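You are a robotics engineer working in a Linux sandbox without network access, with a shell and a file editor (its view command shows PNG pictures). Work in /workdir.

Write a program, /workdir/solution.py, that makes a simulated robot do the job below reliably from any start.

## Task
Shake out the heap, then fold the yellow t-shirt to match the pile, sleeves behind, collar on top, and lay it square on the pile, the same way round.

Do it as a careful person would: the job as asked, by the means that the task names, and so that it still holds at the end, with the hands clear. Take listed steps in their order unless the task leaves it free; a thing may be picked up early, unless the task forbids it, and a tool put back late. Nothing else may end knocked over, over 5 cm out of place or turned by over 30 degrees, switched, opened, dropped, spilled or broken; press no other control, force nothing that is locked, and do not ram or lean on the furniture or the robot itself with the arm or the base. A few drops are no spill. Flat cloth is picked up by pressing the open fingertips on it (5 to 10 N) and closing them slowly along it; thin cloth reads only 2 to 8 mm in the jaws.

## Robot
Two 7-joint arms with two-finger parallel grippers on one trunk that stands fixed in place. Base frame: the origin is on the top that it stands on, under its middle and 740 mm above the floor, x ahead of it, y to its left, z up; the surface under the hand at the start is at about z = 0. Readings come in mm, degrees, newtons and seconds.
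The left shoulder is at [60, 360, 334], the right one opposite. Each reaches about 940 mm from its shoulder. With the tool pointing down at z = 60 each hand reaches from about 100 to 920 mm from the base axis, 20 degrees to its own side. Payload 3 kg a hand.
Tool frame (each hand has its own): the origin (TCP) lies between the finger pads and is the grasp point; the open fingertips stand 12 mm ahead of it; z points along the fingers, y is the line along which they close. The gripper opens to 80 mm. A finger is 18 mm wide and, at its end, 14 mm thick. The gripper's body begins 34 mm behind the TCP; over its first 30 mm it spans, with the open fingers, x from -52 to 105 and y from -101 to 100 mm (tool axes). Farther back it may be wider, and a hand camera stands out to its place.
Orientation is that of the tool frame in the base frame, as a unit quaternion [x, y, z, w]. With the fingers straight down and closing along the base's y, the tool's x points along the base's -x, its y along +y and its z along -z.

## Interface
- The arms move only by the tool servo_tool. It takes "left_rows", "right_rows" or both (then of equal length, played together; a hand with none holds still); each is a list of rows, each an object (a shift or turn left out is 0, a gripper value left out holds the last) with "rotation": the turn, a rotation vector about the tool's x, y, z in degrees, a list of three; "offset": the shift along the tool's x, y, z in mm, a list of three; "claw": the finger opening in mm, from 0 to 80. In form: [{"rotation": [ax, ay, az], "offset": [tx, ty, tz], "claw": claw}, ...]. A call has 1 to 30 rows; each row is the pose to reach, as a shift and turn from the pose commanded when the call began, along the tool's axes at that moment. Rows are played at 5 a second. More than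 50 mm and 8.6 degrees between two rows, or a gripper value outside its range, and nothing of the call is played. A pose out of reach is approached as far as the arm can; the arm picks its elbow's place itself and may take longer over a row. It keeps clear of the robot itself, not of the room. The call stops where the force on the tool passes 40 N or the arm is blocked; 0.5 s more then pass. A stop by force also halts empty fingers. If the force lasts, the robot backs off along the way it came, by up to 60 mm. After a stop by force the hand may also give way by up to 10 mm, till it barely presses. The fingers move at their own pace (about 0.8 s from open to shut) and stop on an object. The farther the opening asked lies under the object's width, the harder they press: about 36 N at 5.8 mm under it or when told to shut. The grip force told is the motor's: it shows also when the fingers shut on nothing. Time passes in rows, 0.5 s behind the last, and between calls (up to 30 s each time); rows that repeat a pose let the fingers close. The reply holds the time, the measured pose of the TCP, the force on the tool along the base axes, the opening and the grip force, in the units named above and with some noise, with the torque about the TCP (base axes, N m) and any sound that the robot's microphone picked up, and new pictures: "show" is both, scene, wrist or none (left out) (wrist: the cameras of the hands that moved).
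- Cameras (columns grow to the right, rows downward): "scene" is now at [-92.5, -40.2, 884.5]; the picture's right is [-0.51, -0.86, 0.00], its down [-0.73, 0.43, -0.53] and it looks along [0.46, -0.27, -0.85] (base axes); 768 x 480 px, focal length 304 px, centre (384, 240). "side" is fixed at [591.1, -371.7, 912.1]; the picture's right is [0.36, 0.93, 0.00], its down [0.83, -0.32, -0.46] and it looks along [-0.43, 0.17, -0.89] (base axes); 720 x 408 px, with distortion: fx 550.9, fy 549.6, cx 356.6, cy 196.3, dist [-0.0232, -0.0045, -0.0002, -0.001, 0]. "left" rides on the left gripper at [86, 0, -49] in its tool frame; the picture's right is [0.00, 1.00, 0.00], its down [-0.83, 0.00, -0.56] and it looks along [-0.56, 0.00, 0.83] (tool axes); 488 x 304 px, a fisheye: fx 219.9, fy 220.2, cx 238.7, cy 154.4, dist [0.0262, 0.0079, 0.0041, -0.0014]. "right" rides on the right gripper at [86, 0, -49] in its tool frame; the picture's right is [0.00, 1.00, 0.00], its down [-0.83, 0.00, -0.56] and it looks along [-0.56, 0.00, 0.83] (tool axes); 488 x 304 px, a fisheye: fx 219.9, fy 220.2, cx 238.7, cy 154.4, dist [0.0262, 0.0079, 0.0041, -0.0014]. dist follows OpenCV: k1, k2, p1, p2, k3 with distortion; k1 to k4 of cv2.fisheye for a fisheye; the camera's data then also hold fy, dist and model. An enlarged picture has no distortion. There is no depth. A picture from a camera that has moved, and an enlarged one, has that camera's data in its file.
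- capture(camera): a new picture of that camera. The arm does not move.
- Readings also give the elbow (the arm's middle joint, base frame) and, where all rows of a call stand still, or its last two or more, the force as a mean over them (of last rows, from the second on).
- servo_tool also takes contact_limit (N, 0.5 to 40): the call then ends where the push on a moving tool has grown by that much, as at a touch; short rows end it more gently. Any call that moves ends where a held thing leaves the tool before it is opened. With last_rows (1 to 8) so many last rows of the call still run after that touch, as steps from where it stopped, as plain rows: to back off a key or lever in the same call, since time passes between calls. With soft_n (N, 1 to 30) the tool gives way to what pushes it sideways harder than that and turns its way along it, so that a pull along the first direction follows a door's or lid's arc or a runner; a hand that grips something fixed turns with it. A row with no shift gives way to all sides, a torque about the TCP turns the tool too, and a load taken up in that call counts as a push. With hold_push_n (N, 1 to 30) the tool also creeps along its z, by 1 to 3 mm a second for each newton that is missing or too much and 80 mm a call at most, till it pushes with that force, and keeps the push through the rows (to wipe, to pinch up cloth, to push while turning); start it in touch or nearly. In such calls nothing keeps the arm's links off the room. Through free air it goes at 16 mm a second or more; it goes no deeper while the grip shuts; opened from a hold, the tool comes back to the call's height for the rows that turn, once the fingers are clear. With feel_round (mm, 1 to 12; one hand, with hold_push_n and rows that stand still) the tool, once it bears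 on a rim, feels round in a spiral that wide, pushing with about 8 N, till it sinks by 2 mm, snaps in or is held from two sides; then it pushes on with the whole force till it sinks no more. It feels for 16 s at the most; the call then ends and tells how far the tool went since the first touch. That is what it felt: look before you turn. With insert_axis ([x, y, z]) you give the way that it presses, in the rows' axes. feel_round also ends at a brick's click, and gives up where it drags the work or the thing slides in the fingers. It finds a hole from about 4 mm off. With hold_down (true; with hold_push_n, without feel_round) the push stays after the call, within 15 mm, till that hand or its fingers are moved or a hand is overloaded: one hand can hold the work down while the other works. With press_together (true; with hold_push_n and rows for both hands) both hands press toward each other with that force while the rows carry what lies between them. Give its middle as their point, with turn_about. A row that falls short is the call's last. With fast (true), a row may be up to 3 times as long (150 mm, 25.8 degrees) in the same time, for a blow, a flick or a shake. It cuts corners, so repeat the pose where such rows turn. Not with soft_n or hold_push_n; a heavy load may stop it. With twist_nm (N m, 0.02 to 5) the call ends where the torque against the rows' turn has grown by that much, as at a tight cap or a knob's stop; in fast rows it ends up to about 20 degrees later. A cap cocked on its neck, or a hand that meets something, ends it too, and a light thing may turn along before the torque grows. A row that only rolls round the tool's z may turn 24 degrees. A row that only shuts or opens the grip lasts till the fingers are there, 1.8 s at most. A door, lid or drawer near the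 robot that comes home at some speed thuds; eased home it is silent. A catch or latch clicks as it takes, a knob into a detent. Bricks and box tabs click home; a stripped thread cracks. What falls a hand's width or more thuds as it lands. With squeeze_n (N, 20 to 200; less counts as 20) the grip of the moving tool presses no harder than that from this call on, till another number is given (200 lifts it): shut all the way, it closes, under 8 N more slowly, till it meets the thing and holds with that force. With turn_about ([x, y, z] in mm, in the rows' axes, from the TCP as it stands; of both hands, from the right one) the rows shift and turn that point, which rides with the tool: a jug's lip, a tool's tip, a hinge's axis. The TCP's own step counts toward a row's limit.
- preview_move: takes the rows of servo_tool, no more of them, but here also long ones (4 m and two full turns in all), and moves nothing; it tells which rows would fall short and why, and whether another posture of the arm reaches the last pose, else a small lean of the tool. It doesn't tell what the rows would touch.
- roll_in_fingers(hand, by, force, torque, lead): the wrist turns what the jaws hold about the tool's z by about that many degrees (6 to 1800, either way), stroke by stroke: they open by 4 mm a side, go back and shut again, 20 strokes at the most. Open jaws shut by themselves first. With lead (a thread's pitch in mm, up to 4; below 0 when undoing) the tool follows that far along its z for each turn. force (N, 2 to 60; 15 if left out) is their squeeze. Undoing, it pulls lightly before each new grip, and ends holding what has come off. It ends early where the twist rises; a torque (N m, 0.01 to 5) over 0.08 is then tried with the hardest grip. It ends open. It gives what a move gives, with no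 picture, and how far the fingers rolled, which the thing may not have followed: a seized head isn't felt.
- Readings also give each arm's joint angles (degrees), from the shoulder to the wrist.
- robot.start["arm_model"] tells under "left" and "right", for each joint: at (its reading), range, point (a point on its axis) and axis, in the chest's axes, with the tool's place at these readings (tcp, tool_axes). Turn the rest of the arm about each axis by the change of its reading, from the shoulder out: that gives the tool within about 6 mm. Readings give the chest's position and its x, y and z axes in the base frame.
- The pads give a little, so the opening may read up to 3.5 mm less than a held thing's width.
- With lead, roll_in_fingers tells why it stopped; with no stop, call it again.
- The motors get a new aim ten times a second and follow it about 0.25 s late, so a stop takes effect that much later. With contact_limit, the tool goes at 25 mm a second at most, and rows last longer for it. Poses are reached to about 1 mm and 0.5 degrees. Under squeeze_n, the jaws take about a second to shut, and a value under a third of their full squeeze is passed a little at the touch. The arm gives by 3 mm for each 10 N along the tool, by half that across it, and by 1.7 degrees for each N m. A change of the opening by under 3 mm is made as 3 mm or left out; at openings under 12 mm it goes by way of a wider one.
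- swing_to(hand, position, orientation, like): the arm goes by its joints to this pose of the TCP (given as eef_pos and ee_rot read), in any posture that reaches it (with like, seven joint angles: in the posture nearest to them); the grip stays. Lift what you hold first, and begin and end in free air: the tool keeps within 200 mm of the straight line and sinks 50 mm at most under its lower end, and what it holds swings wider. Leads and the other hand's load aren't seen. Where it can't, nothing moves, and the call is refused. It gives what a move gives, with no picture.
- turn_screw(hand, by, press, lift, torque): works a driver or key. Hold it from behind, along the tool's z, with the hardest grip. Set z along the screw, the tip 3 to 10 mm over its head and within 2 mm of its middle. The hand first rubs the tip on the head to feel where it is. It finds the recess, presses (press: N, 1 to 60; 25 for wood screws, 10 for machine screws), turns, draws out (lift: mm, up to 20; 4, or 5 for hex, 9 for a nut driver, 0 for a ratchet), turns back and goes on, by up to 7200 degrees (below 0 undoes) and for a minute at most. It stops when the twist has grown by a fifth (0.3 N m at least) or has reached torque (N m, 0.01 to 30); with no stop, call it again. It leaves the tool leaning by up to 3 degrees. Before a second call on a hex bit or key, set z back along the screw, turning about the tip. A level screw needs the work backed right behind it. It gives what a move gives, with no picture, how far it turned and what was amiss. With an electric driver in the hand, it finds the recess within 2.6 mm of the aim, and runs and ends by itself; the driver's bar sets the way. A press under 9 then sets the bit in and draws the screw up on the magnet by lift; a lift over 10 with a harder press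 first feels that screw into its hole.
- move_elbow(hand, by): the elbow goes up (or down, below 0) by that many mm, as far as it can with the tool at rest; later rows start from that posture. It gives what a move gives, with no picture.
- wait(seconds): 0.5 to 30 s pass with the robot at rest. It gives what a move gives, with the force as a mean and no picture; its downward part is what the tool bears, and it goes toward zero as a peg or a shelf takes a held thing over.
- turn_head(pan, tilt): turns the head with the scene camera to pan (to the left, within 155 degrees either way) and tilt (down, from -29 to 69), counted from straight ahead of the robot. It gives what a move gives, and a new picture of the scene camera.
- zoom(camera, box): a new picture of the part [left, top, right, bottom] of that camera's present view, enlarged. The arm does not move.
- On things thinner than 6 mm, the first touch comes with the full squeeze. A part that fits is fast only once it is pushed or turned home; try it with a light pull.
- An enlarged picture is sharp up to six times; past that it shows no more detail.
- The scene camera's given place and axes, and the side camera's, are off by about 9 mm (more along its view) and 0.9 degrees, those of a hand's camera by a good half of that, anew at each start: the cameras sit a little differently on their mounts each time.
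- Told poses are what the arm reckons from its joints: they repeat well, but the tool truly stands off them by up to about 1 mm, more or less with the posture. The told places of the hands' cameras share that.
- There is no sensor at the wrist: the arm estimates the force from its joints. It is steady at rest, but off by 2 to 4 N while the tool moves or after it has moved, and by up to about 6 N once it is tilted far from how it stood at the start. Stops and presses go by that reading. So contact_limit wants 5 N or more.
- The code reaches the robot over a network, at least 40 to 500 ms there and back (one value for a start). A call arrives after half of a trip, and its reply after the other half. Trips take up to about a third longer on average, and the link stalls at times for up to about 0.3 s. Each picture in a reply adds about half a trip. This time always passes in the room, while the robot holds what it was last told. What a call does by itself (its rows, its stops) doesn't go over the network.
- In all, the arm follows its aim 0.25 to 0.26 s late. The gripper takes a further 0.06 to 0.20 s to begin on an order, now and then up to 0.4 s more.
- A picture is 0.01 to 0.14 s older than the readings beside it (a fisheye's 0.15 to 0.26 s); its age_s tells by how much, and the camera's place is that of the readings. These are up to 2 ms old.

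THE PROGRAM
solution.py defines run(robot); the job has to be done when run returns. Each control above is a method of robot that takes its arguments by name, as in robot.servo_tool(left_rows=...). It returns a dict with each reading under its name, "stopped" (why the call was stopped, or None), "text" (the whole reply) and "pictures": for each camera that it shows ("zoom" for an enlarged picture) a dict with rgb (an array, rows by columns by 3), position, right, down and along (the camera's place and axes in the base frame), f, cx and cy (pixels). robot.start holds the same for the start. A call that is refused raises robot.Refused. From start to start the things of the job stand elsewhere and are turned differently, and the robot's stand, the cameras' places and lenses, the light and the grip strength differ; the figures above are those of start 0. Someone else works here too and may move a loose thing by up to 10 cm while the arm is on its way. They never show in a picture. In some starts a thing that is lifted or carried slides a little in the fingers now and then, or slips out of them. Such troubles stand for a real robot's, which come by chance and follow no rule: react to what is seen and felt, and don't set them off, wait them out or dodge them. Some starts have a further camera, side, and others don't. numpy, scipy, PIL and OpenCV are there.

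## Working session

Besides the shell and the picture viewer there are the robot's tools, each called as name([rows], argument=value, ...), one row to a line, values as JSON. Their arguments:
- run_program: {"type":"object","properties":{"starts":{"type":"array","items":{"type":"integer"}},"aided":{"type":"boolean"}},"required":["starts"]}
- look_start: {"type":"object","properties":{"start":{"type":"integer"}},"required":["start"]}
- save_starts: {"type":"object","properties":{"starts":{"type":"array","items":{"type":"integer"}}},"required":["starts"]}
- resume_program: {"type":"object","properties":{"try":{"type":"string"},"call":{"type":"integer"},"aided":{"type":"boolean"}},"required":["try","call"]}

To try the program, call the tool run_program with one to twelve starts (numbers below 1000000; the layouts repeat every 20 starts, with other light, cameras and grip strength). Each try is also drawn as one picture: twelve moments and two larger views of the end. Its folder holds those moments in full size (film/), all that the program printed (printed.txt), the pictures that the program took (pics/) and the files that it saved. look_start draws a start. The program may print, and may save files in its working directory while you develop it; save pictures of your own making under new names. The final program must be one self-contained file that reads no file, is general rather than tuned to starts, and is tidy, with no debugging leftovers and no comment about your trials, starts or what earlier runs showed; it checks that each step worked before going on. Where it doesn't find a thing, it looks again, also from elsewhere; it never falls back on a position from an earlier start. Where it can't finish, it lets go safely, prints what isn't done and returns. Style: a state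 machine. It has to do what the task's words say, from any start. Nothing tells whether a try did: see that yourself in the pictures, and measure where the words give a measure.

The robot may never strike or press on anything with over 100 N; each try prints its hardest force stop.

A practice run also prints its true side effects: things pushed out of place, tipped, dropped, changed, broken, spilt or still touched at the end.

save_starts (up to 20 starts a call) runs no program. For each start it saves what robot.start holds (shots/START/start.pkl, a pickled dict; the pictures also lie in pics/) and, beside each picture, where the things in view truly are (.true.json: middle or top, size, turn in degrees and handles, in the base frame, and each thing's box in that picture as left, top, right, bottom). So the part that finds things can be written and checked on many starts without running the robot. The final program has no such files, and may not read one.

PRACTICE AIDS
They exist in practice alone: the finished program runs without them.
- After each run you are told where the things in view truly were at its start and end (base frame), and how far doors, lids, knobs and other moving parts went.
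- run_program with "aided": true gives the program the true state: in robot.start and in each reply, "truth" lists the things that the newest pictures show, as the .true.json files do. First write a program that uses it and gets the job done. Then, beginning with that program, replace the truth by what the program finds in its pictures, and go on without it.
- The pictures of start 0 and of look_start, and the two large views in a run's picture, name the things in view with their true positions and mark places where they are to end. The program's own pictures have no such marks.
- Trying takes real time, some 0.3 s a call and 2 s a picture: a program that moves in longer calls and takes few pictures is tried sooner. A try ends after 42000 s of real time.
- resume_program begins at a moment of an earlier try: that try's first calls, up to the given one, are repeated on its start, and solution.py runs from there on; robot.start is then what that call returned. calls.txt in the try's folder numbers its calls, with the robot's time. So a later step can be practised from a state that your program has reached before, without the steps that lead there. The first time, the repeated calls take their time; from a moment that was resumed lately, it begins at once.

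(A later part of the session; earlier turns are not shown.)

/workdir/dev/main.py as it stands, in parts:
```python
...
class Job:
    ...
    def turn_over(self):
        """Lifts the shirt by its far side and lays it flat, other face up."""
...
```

run_program(starts=[0,1,2,3,4,5,6,7,8,9,14,16], aided=true)

```text
start 0: the program ran to its end; ended at 292 s after 109 calls; force stops 0; side effects: none; picture: runs/011_start0/film.png
truly, at the start (base frame, mm): yellow t-shirt middle [351.0, -322.0, 32.0], its own corners (two of the hem, then the upper outer ends) [[355.0, -401.0, 1.0], [347.0, -329.0, 1.0], [449.0, -273.0, 1.0], [274.0, -377.0, 1.0]], the middle of its top edge [373.0, -238.0, 5.0], 21% lying open; folded teal t-shirt middle [420.0, 117.0, 39.0], turned 103.0 degrees; folded red t-shirt middle [409.0, 105.0, 18.0], turned 100.0 degrees; clothes board middle [416.0, 112.0, 4.0], turned 102.0 degrees
truly, at the end (base frame, mm): yellow t-shirt middle [401.0, -410.0, 15.0], its own corners (two of the hem, then the upper outer ends) [[426.0, -187.0, 11.0], [350.0, -397.0, 38.0], [380.0, -583.0, 19.0], [308.0, -455.0, 7.0]], the middle of its top edge [358.0, -535.0, 9.0], 38% lying open; folded teal t-shirt middle [420.0, 117.0, 39.0], turned 103.0 degrees; folded red t-shirt middle [409.0, 105.0, 18.0], turned 100.0 degrees; clothes board middle [416.0, 112.0, 4.0], turned 102.0 degrees
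drag_out: the cloth is not in the fingers
Not done: the shirt is not folded

start 1: the program ran to its end; ended at 275 s after 109 calls; force stops 0; side effects: none; picture: runs/011_start1/film.png
truly, at the start (base frame, mm): yellow t-shirt middle [373.0, -325.0, 35.0], its own corners (two of the hem, then the upper outer ends) [[417.0, -332.0, 1.0], [367.0, -352.0, 2.0], [257.0, -334.0, 1.0], [413.0, -267.0, 1.0]], the middle of its top edge [343.0, -324.0, 56.0], 18% lying open; folded teal t-shirt middle [393.0, 162.0, 39.0], turned 91.0 degrees; folded red t-shirt middle [383.0, 158.0, 18.0], turned 88.0 degrees; clothes board middle [388.0, 158.0, 4.0], turned 90.0 degrees
truly, at the end (base frame, mm): yellow t-shirt middle [359.0, -315.0, 9.0], its own corners (two of the hem, then the upper outer ends) [[332.0, -552.0, 2.0], [488.0, -496.0, 2.0], [533.0, -192.0, 5.0], [363.0, -239.0, 21.0]], the middle of its top edge [282.0, -136.0, 2.0], 67% lying open; folded teal t-shirt middle [393.0, 162.0, 39.0], turned 91.0 degrees; folded red t-shirt middle [383.0, 158.0, 18.0], turned 88.0 degrees; clothes board middle [388.0, 158.0, 4.0], turned 90.0 degrees
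spread: the cloth is not in the fingers
spread: the cloth is not in the fingers
Not done: the shirt is not folded

start 2: the program ran to its end; ended at 286 s after 116 calls; force stops 0; side effects: none; picture: runs/011_start2/film.png
truly, at the start (base frame, mm): yellow t-shirt middle [351.0, -322.0, 32.0], its own corners (two of the hem, then the upper outer ends) [[355.0, -401.0, 1.0], [347.0, -329.0, 1.0], [449.0, -273.0, 1.0], [274.0, -377.0, 1.0]], the middle of its top edge [373.0, -238.0, 5.0], 21% lying open; folded teal t-shirt middle [369.0, 38.0, 39.0], turned 76.0 degrees; folded red t-shirt middle [359.0, 38.0, 18.0], turned 73.0 degrees; clothes board middle [363.0, 35.0, 4.0], turned 75.0 degrees
truly, at the end (base frame, mm): yellow t-shirt middle [339.0, -321.0, 8.0], its own corners (two of the hem, then the upper outer ends) [[293.0, -543.0, 18.0], [454.0, -515.0, 2.0], [479.0, -210.0, 1.0], [337.0, -241.0, 5.0]], the middle of its top edge [287.0, -140.0, 2.0], 70% lying open; folded teal t-shirt middle [369.0, 38.0, 39.0], turned 76.0 degrees
turn_over: the cloth is not in the fingers
Not done: the shirt is not folded

start 3: the program ran to its end; ended at 248 s after 99 calls; force stops 0; side effects: none; picture: runs/011_start3/film.png
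truly, at the start (base frame, mm): yellow t-shirt middle [369.0, -328.0, 32.0], its own corners (two of the hem, then the upper outer ends) [[365.0, -249.0, 1.0], [373.0, -321.0, 1.0], [271.0, -377.0, 1.0], [446.0, -273.0, 1.0]], the middle of its top edge [347.0, -412.0, 5.0], 20% lying open; folded teal t-shirt middle [422.0, 75.0, 39.0], turned 68.0 degrees; folded red t-shirt middle [413.0, 71.0, 18.0], turned 65.0 degrees; clothes board middle [415.0, 73.0, 4.0], turned 66.0 degrees
truly, at the end (base frame, mm): yellow t-shirt middle [382.0, -392.0, 12.0], its own corners (two of the hem, then the upper outer ends) [[437.0, -130.0, 2.0], [406.0, -315.0, 2.0], [415.0, -575.0, 10.0], [412.0, -387.0, 1.0]], the middle of its top edge [407.0, -546.0, 9.0], 40% lying open; folded teal t-shirt middle [422.0, 75.0, 39.0], turned 68.0 degrees; folded red t-shirt middle [413.0, 71.0, 18.0], turned 65.0 degrees; clothes board middle [415.0, 73.0, 4.0], turned 66.0 degrees
Not done: the shirt is not folded

start 4: the program ran to its end; ended at 403 s after 151 calls; force stops 0; side effects: none; picture: runs/011_start4/film.png
truly, at the start (base frame, mm): yellow t-shirt middle [373.0, -325.0, 35.0], its own corners (two of the hem, then the upper outer ends) [[417.0, -332.0, 1.0], [367.0, -352.0, 2.0], [257.0, -334.0, 1.0], [413.0, -267.0, 1.0]], the middle of its top edge [343.0, -324.0, 56.0], 18% lying open; folded teal t-shirt middle [409.0, 111.0, 39.0], turned 99.0 degrees; folded red t-shirt middle [397.0, 100.0, 18.0], turned 96.0 degrees; clothes board middle [404.0, 106.0, 4.0], turned 97.0 degrees
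truly, at the end (base frame, mm): yellow t-shirt middle [394.0, -291.0, 27.0], its own corners (two of the hem, then the upper outer ends) [[441.0, -256.0, 1.0], [426.0, -218.0, 2.0], [355.0, -324.0, 6.0], [352.0, -287.0, 1.0]], the middle of its top edge [334.0, -325.0, 50.0], 19% lying open; folded teal t-shirt middle [409.0, 111.0, 39.0], turned 99.0 degrees; folded red t-shirt middle [397.0, 100.0, 18.0], turned 96.0 degrees; clothes board middle [404.0, 106.0, 4.0], turned 97.0 degrees
lay_on_pile: the cloth is not in the fingers
lay_on_pile: the cloth is not in the fingers
lay_on_pile: the cloth is not in the fingers
lay_on_pile: the cloth is not in the fingers
lay_on_pile: the cloth is not in the fingers
lay_on_pile: the cloth is not in the fingers
lay_on_pile: the cloth is not in the fingers
Not done: the shirt is not folded in half and laid on the pile

start 5: the program ran to its end; ended at 291 s after 116 calls; force stops 0; side effects: none; picture: runs/011_start5/film.png
truly, at the start (base frame, mm): yellow t-shirt middle [351.0, -322.0, 32.0], its own corners (two of the hem, then the upper outer ends) [[355.0, -401.0, 1.0], [347.0, -329.0, 1.0], [449.0, -273.0, 1.0], [274.0, -377.0, 1.0]], the middle of its top edge [373.0, -238.0, 5.0], 21% lying open; folded teal t-shirt middle [373.0, 139.0, 39.0], turned 112.0 degrees; folded red t-shirt middle [365.0, 131.0, 18.0], turned 109.0 degrees; clothes board middle [370.0, 133.0, 4.0], turned 111.0 degrees
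truly, at the end (base frame, mm): yellow t-shirt middle [326.0, -252.0, 8.0], its own corners (two of the hem, then the upper outer ends) [[364.0, -308.0, 2.0], [279.0, -504.0, 2.0], [535.0, -338.0, 2.0], [262.0, -129.0, 15.0]], the middle of its top edge [425.0, -124.0, 12.0], 60% lying open; folded teal t-shirt middle [373.0, 139.0, 39.0], turned 112.0 degrees; folded red t-shirt middle [365.0, 131.0, 18.0], turned 109.0 degrees; clothes board middle [370.0, 133.0, 4.0], turned 111.0 degrees
Not done: the shirt is not folded

start 6: the program ran to its end; ended at 298 s after 114 calls; force stops 0; side effects: none; picture: runs/011_start6/film.png
truly, at the start (base frame, mm): yellow t-shirt middle [347.0, -325.0, 35.0], its own corners (two of the hem, then the upper outer ends) [[303.0, -318.0, 1.0], [353.0, -298.0, 2.0], [463.0, -316.0, 1.0], [307.0, -383.0, 1.0]], the middle of its top edge [377.0, -326.0, 56.0], 18% lying open; folded teal t-shirt middle [417.0, 143.0, 39.0], turned 109.0 degrees; folded red t-shirt middle [409.0, 133.0, 18.0], turned 107.0 degrees; clothes board middle [414.0, 137.0, 4.0], turned 108.0 degrees
truly, at the end (base frame, mm): yellow t-shirt middle [344.0, -338.0, 9.0], its own corners (two of the hem, then the upper outer ends) [[472.0, -533.0, 2.0], [286.0, -539.0, 4.0], [354.0, -234.0, 23.0], [439.0, -267.0, 1.0]], the middle of its top edge [295.0, -167.0, 2.0], 67% lying open; folded teal t-shirt middle [417.0, 143.0, 39.0], turned 109.0 degrees; folded red t-shirt middle [409.0, 133.0, 18.0], turned 107.0 degrees; clothes board middle [414.0, 137.0, 4.0], turned 108.0 degrees
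turn_over: the cloth is not in the fingers
Not done: the shirt is not folded

start 7: the program ran to its end; ended at 269 s after 102 calls; force stops 0; side effects: none; picture: runs/011_start7/film.png
truly, at the start (base frame, mm): yellow t-shirt middle [347.0, -325.0, 35.0], its own corners (two of the hem, then the upper outer ends) [[303.0, -318.0, 1.0], [353.0, -298.0, 2.0], [463.0, -316.0, 1.0], [307.0, -383.0, 1.0]], the middle of its top edge [377.0, -326.0, 56.0], 18% lying open; folded teal t-shirt middle [383.0, 138.0, 39.0], turned 114.0 degrees; folded red t-shirt middle [376.0, 131.0, 18.0], turned 111.0 degrees; clothes board middle [381.0, 132.0, 4.0], turned 112.0 degrees
truly, at the end (base frame, mm): yellow t-shirt middle [367.0, -346.0, 9.0], its own corners (two of the hem, then the upper outer ends) [[510.0, -562.0, 2.0], [304.0, -531.0, 12.0], [321.0, -212.0, 6.0], [479.0, -284.0, 1.0]], the middle of its top edge [339.0, -172.0, 2.0], 69% lying open; folded teal t-shirt middle [383.0, 138.0, 39.0], turned 114.0 degrees; folded red t-shirt middle [376.0, 131.0, 18.0], turned 111.0 degrees; clothes board middle [381.0, 132.0, 4.0], turned 112.0 degrees
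Not done: the shirt is not folded

start 8: the program ran to its end; ended at 312 s after 121 calls; force stops 0; side effects: none; picture: runs/011_start8/film.png
truly, at the start (base frame, mm): yellow t-shirt middle [369.0, -328.0, 32.0], its own corners (two of the hem, then the upper outer ends) [[365.0, -249.0, 1.0], [373.0, -321.0, 1.0], [271.0, -377.0, 1.0], [446.0, -273.0, 1.0]], the middle of its top edge [347.0, -412.0, 5.0], 20% lying open; folded teal t-shirt middle [444.0, 94.0, 39.0], turned 87.0 degrees; folded red t-shirt middle [434.0, 94.0, 18.0], turned 84.0 degrees; clothes board middle [438.0, 89.0, 4.0], turned 86.0 degrees
truly, at the end (base frame, mm): yellow t-shirt middle [363.0, -330.0, 7.0], its own corners (two of the hem, then the upper outer ends) [[305.0, -562.0, 5.0], [512.0, -486.0, 2.0], [549.0, -271.0, 1.0], [301.0, -221.0, 33.0]], the middle of its top edge [326.0, -148.0, 2.0], 77% lying open; folded teal t-shirt middle [444.0, 94.0, 39.0], turned 87.0 degrees; folded red t-shirt middle [434.0, 94.0, 18.0], turned 84.0 degrees; clothes board middle [438.0, 89.0, 4.0], turned 86.0 degrees
turn_over: the cloth is not in the fingers
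turn_over: the cloth is not in the fingers
turn_over: the cloth is not in the fingers
Not done: the shirt is not folded

start 9: the program ran to its end; ended at 240 s after 96 calls; force stops 0; side effects: none; picture: runs/011_start9/film.png
truly, at the start (base frame, mm): yellow t-shirt middle [347.0, -325.0, 35.0], its own corners (two of the hem, then the upper outer ends) [[303.0, -318.0, 1.0], [353.0, -298.0, 2.0], [463.0, -316.0, 1.0], [307.0, -383.0, 1.0]], the middle of its top edge [377.0, -326.0, 56.0], 18% lying open; folded teal t-shirt middle [370.0, 58.0, 39.0], turned 60.0 degrees; folded red t-shirt middle [361.0, 55.0, 18.0], turned 57.0 degrees; clothes board middle [363.0, 57.0, 4.0], turned 59.0 degrees
truly, at the end (base frame, mm): yellow t-shirt middle [412.0, -418.0, 15.0], its own corners (two of the hem, then the upper outer ends) [[447.0, -176.0, 2.0], [449.0, -384.0, 4.0], [394.0, -552.0, 9.0], [341.0, -425.0, 1.0]], the middle of its top edge [406.0, -605.0, 21.0], 39% lying open; folded teal t-shirt middle [370.0, 58.0, 39.0], turned 60.0 degrees; folded red t-shirt middle [361.0, 55.0, 18.0], turned 57.0 degrees; clothes board middle [363.0, 57.0, 4.0], turned 59.0 degrees
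spread: the cloth is not in the fingers
spread: stopped in row 3 (right hand): the held thing left the tool; the commanded pose is now the measured one
Not done: the shirt is not shaken out

start 14: the program ran to its end; ended at 238 s after 97 calls; force stops 0; side effects: none; picture: runs/011_start14/film.png
truly, at the start (base frame, mm): yellow t-shirt middle [373.0, -325.0, 35.0], its own corners (two of the hem, then the upper outer ends) [[417.0, -332.0, 1.0], [367.0, -352.0, 2.0], [257.0, -334.0, 1.0], [413.0, -267.0, 1.0]], the middle of its top edge [343.0, -324.0, 56.0], 18% lying open; folded teal t-shirt middle [432.0, 44.0, 39.0], turned 103.0 degrees; folded red t-shirt middle [421.0, 32.0, 18.0], turned 100.0 degrees; clothes board middle [427.0, 39.0, 4.0], turned 102.0 degrees
truly, at the end (base frame, mm): yellow t-shirt middle [417.0, 53.0, 56.0], its own corners (two of the hem, then the upper outer ends) [[364.0, -75.0, 9.0], [367.0, 96.0, 53.0], [469.0, 114.0, 62.0], [505.0, -59.0, 49.0]], the middle of its top edge [389.0, 40.0, 68.0], 35% lying open; folded teal t-shirt middle [431.0, 44.0, 39.0], turned 103.0 degrees; folded red t-shirt middle [421.0, 32.0, 18.0], turned 100.0 degrees; clothes board middle [427.0, 39.0, 4.0], turned 102.0 degrees

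start 16: the program ran to its end; ended at 441 s after 147 calls; force stops 0; side effects: none; picture: runs/011_start16/film.png
truly, at the start (base frame, mm): yellow t-shirt middle [373.0, -325.0, 35.0], its own corners (two of the hem, then the upper outer ends) [[417.0, -332.0, 1.0], [367.0, -352.0, 2.0], [257.0, -334.0, 1.0], [413.0, -267.0, 1.0]], the middle of its top edge [343.0, -324.0, 56.0], 18% lying open; folded teal t-shirt middle [366.0, 169.0, 39.0], turned 110.0 degrees; folded red t-shirt middle [357.0, 159.0, 18.0], turned 107.0 degrees; clothes board middle [363.0, 163.0, 4.0], turned 108.0 degrees
truly, at the end (base frame, mm): yellow t-shirt middle [355.0, 188.0, 60.0], its own corners (two of the hem, then the upper outer ends) [[280.0, 53.0, 15.0], [297.0, 232.0, 51.0], [364.0, 318.0, 6.0], [436.0, 103.0, 62.0]], the middle of its top edge [305.0, 171.0, 62.0], 37% lying open; folded teal t-shirt middle [366.0, 169.0, 39.0], turned 110.0 degrees; folded red t-shirt middle [357.0, 159.0, 18.0], turned 107.0 degrees; clothes board middle [363.0, 163.0, 4.0], turned 108.0 degrees
fold_sides: the cloth is not in the fingers
fold_sides: the cloth is not in the fingers
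fold_sides: the cloth is not in the fingers
lay_on_pile: the cloth is not in the fingers
lay_on_pile: the cloth is not in the fingers
```

```bash
cd /workdir
SC=0.41 N=9 FIRST=2 python3 dev/sheet.py /tmp/a.png 011 0 1 2 3 5 6; SC=0.41 N=9 FIRST=2 python3 dev/sheet.py /tmp/b.png 011 7 8 9 4 14 16
```

```text
Traceback (most recent call last):
  File "/workdir/dev/sheet.py", line 30, in <module>
    rows=[tiles(f'/workdir/runs/{sys.argv[2]}_start{n}')[FIRST-1:FIRST-1+N] for n in sys.argv[3:]]
          ~~~~~^^^^^^^^^^^^^^^^^^^^^^^^^^^^^^^^^^^^^^^^^
  File "/workdir/dev/sheet.py", line 23, in tiles
    for q,c in zip(json.loads(m[2])[::-1],((0,0,255),(0,160,0))): cv2.circle(im,px(q),7,c,-1)
                   ~~~~~~~~~~^^^^^^
    return _default_decoder.decode(s)
           ~~~~~~~~~~~~~~~~~~~~~~~^^^
    obj, end = self.raw_decode(s, idx=_w(s, 0).end())
               ~~~~~~~~~~~~~~~^^^^^^^^^^^^^^^^^^^^^^^
    raise JSONDecodeError("Expecting value", s, err.value) from None
json.decoder.JSONDecodeError: Expecting value: line 1 column 1 (char 0)
```

View /tmp/a.png

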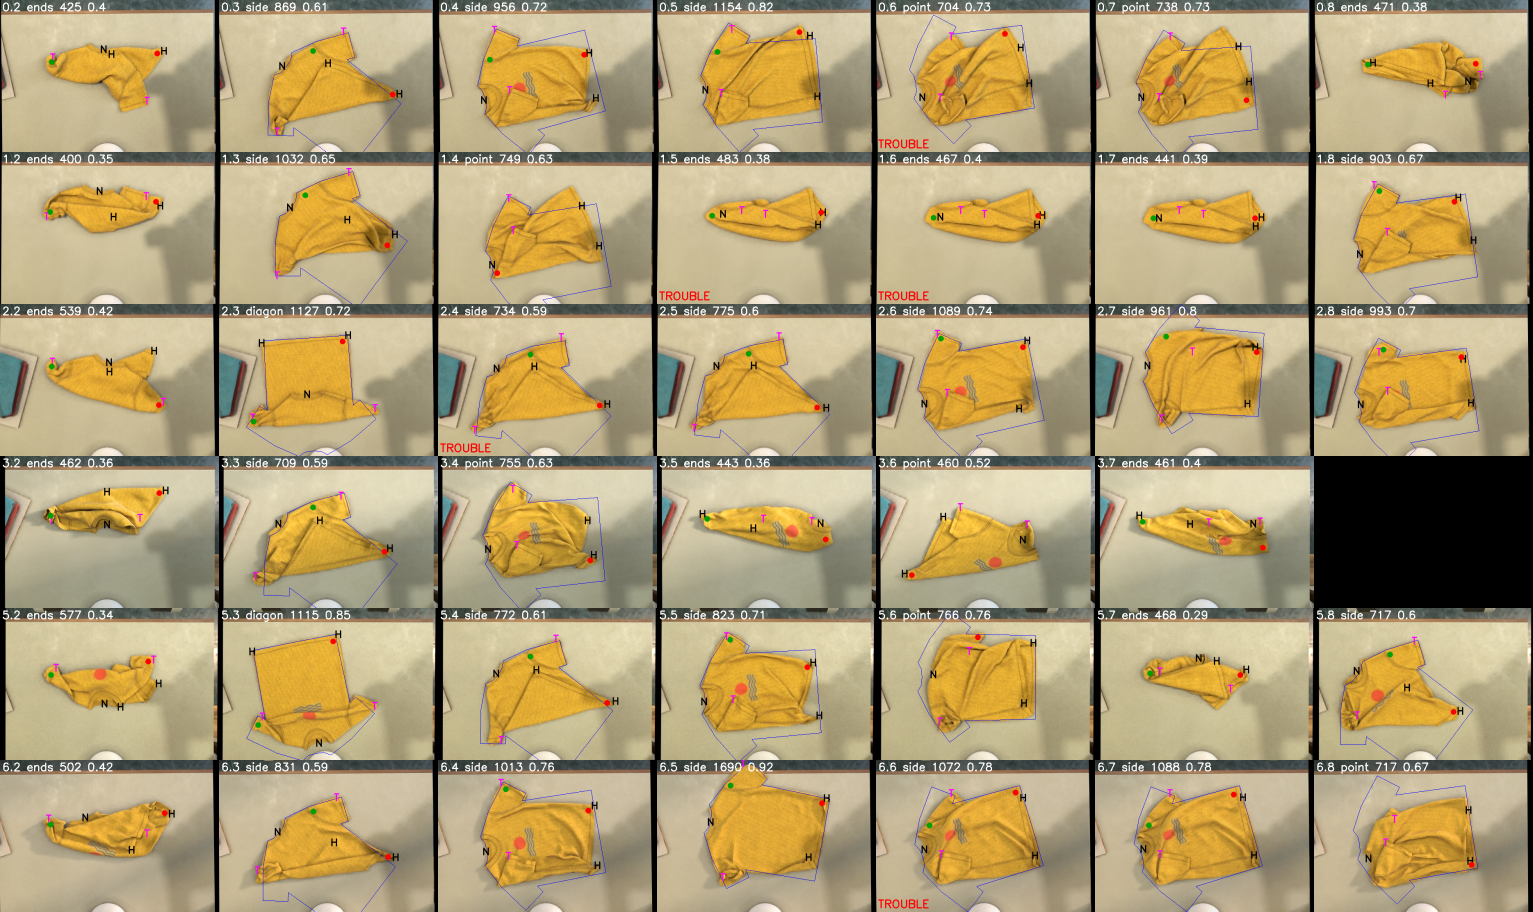

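View /tmp/b.png

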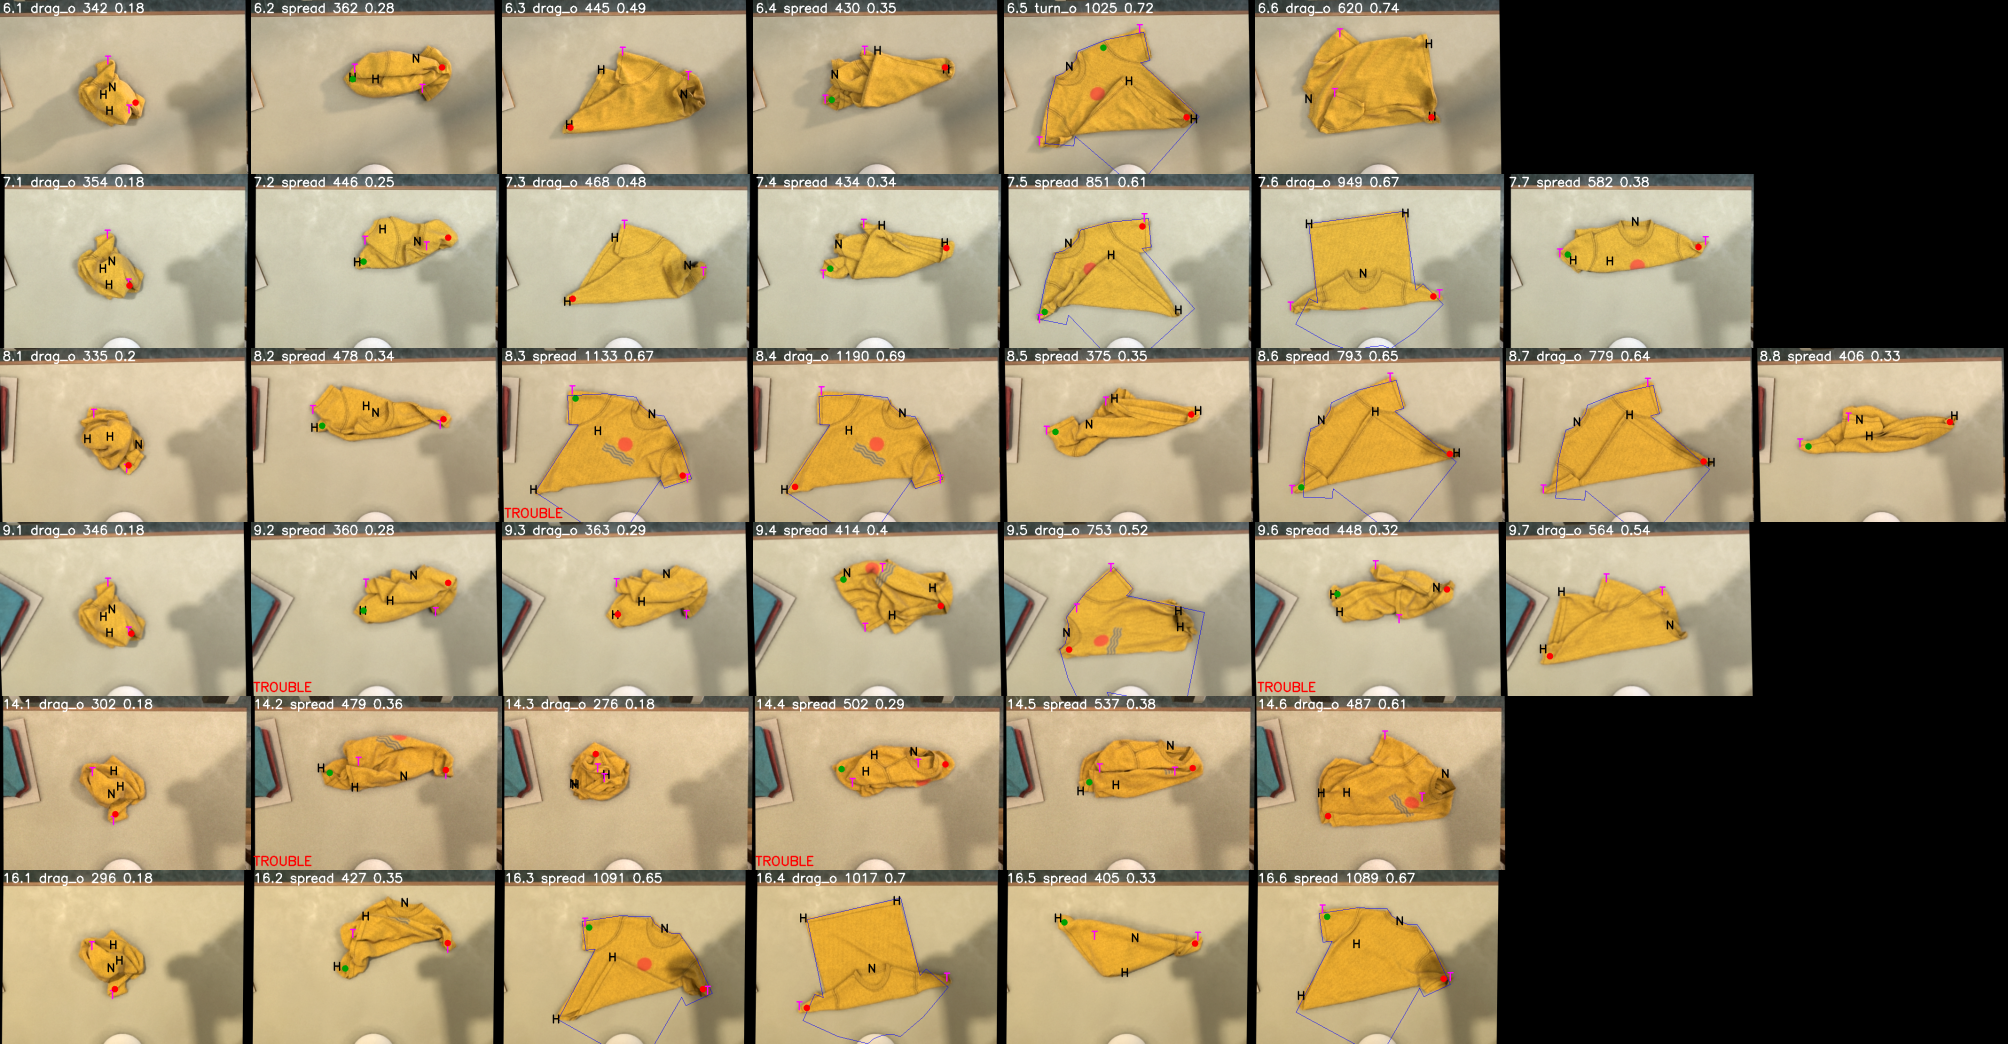

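```bash
cd /workdir; sed -i "s/r'-> (\\\\w+) (\.\*)'/r'-> ([a-z ]+) (\\\\[.*)'/" dev/sheet.py; grep -n "m=re.search" dev/sheet.py; rm /tmp/b.png; SC=0.41 N=9 FIRST=2 python3 dev/sheet.py /tmp/b.png 011 7 8 9 4 14 16; ls runs/011_start14 runs/011_start16 | grep snap
```

```text
21:        m=re.search(r'-> ([a-z ]+) (\[.*)',part)
snap_139.7_side.jpg
snap_176.2_hang.jpg
snap_212.3_strip.jpg
snap_215.9_over.jpg
snap_219.6_turn.jpg
snap_163.4_side.jpg
snap_296.2_hang.jpg
snap_405.6_strip.jpg
snap_411.0_over.jpg
snap_415.3_turn.jpg
```

View /tmp/b.png

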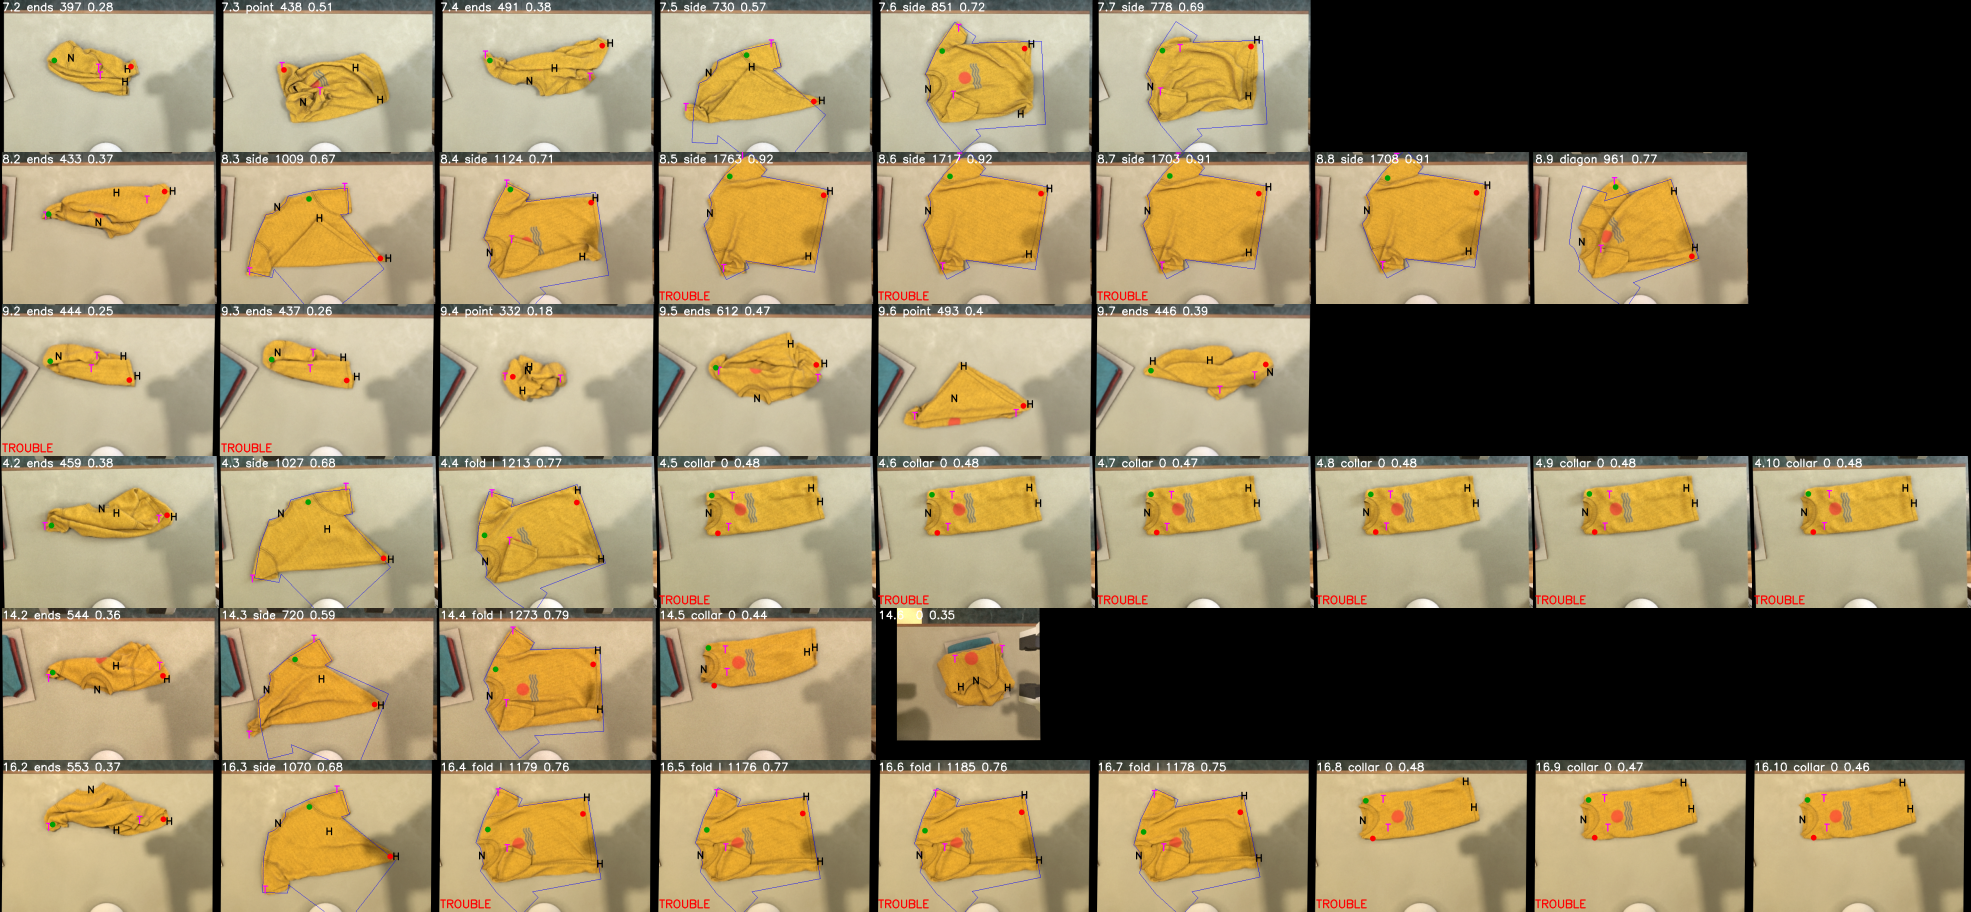

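```bash
cd /workdir; wc -l dev/main.py; ls runs | tail -30
```

```text
848 dev/main.py
009_start14
009_start16
009_start2
009_start7
009_start8
009_start9
010_start0
010_start1
010_start14
010_start16
010_start2
010_start3
010_start4
010_start5
010_start6
010_start7
010_start8
010_start9
011_start0
011_start1
011_start14
011_start16
011_start2
011_start3
011_start4
011_start5
011_start6
011_start7
011_start8
011_start9
```

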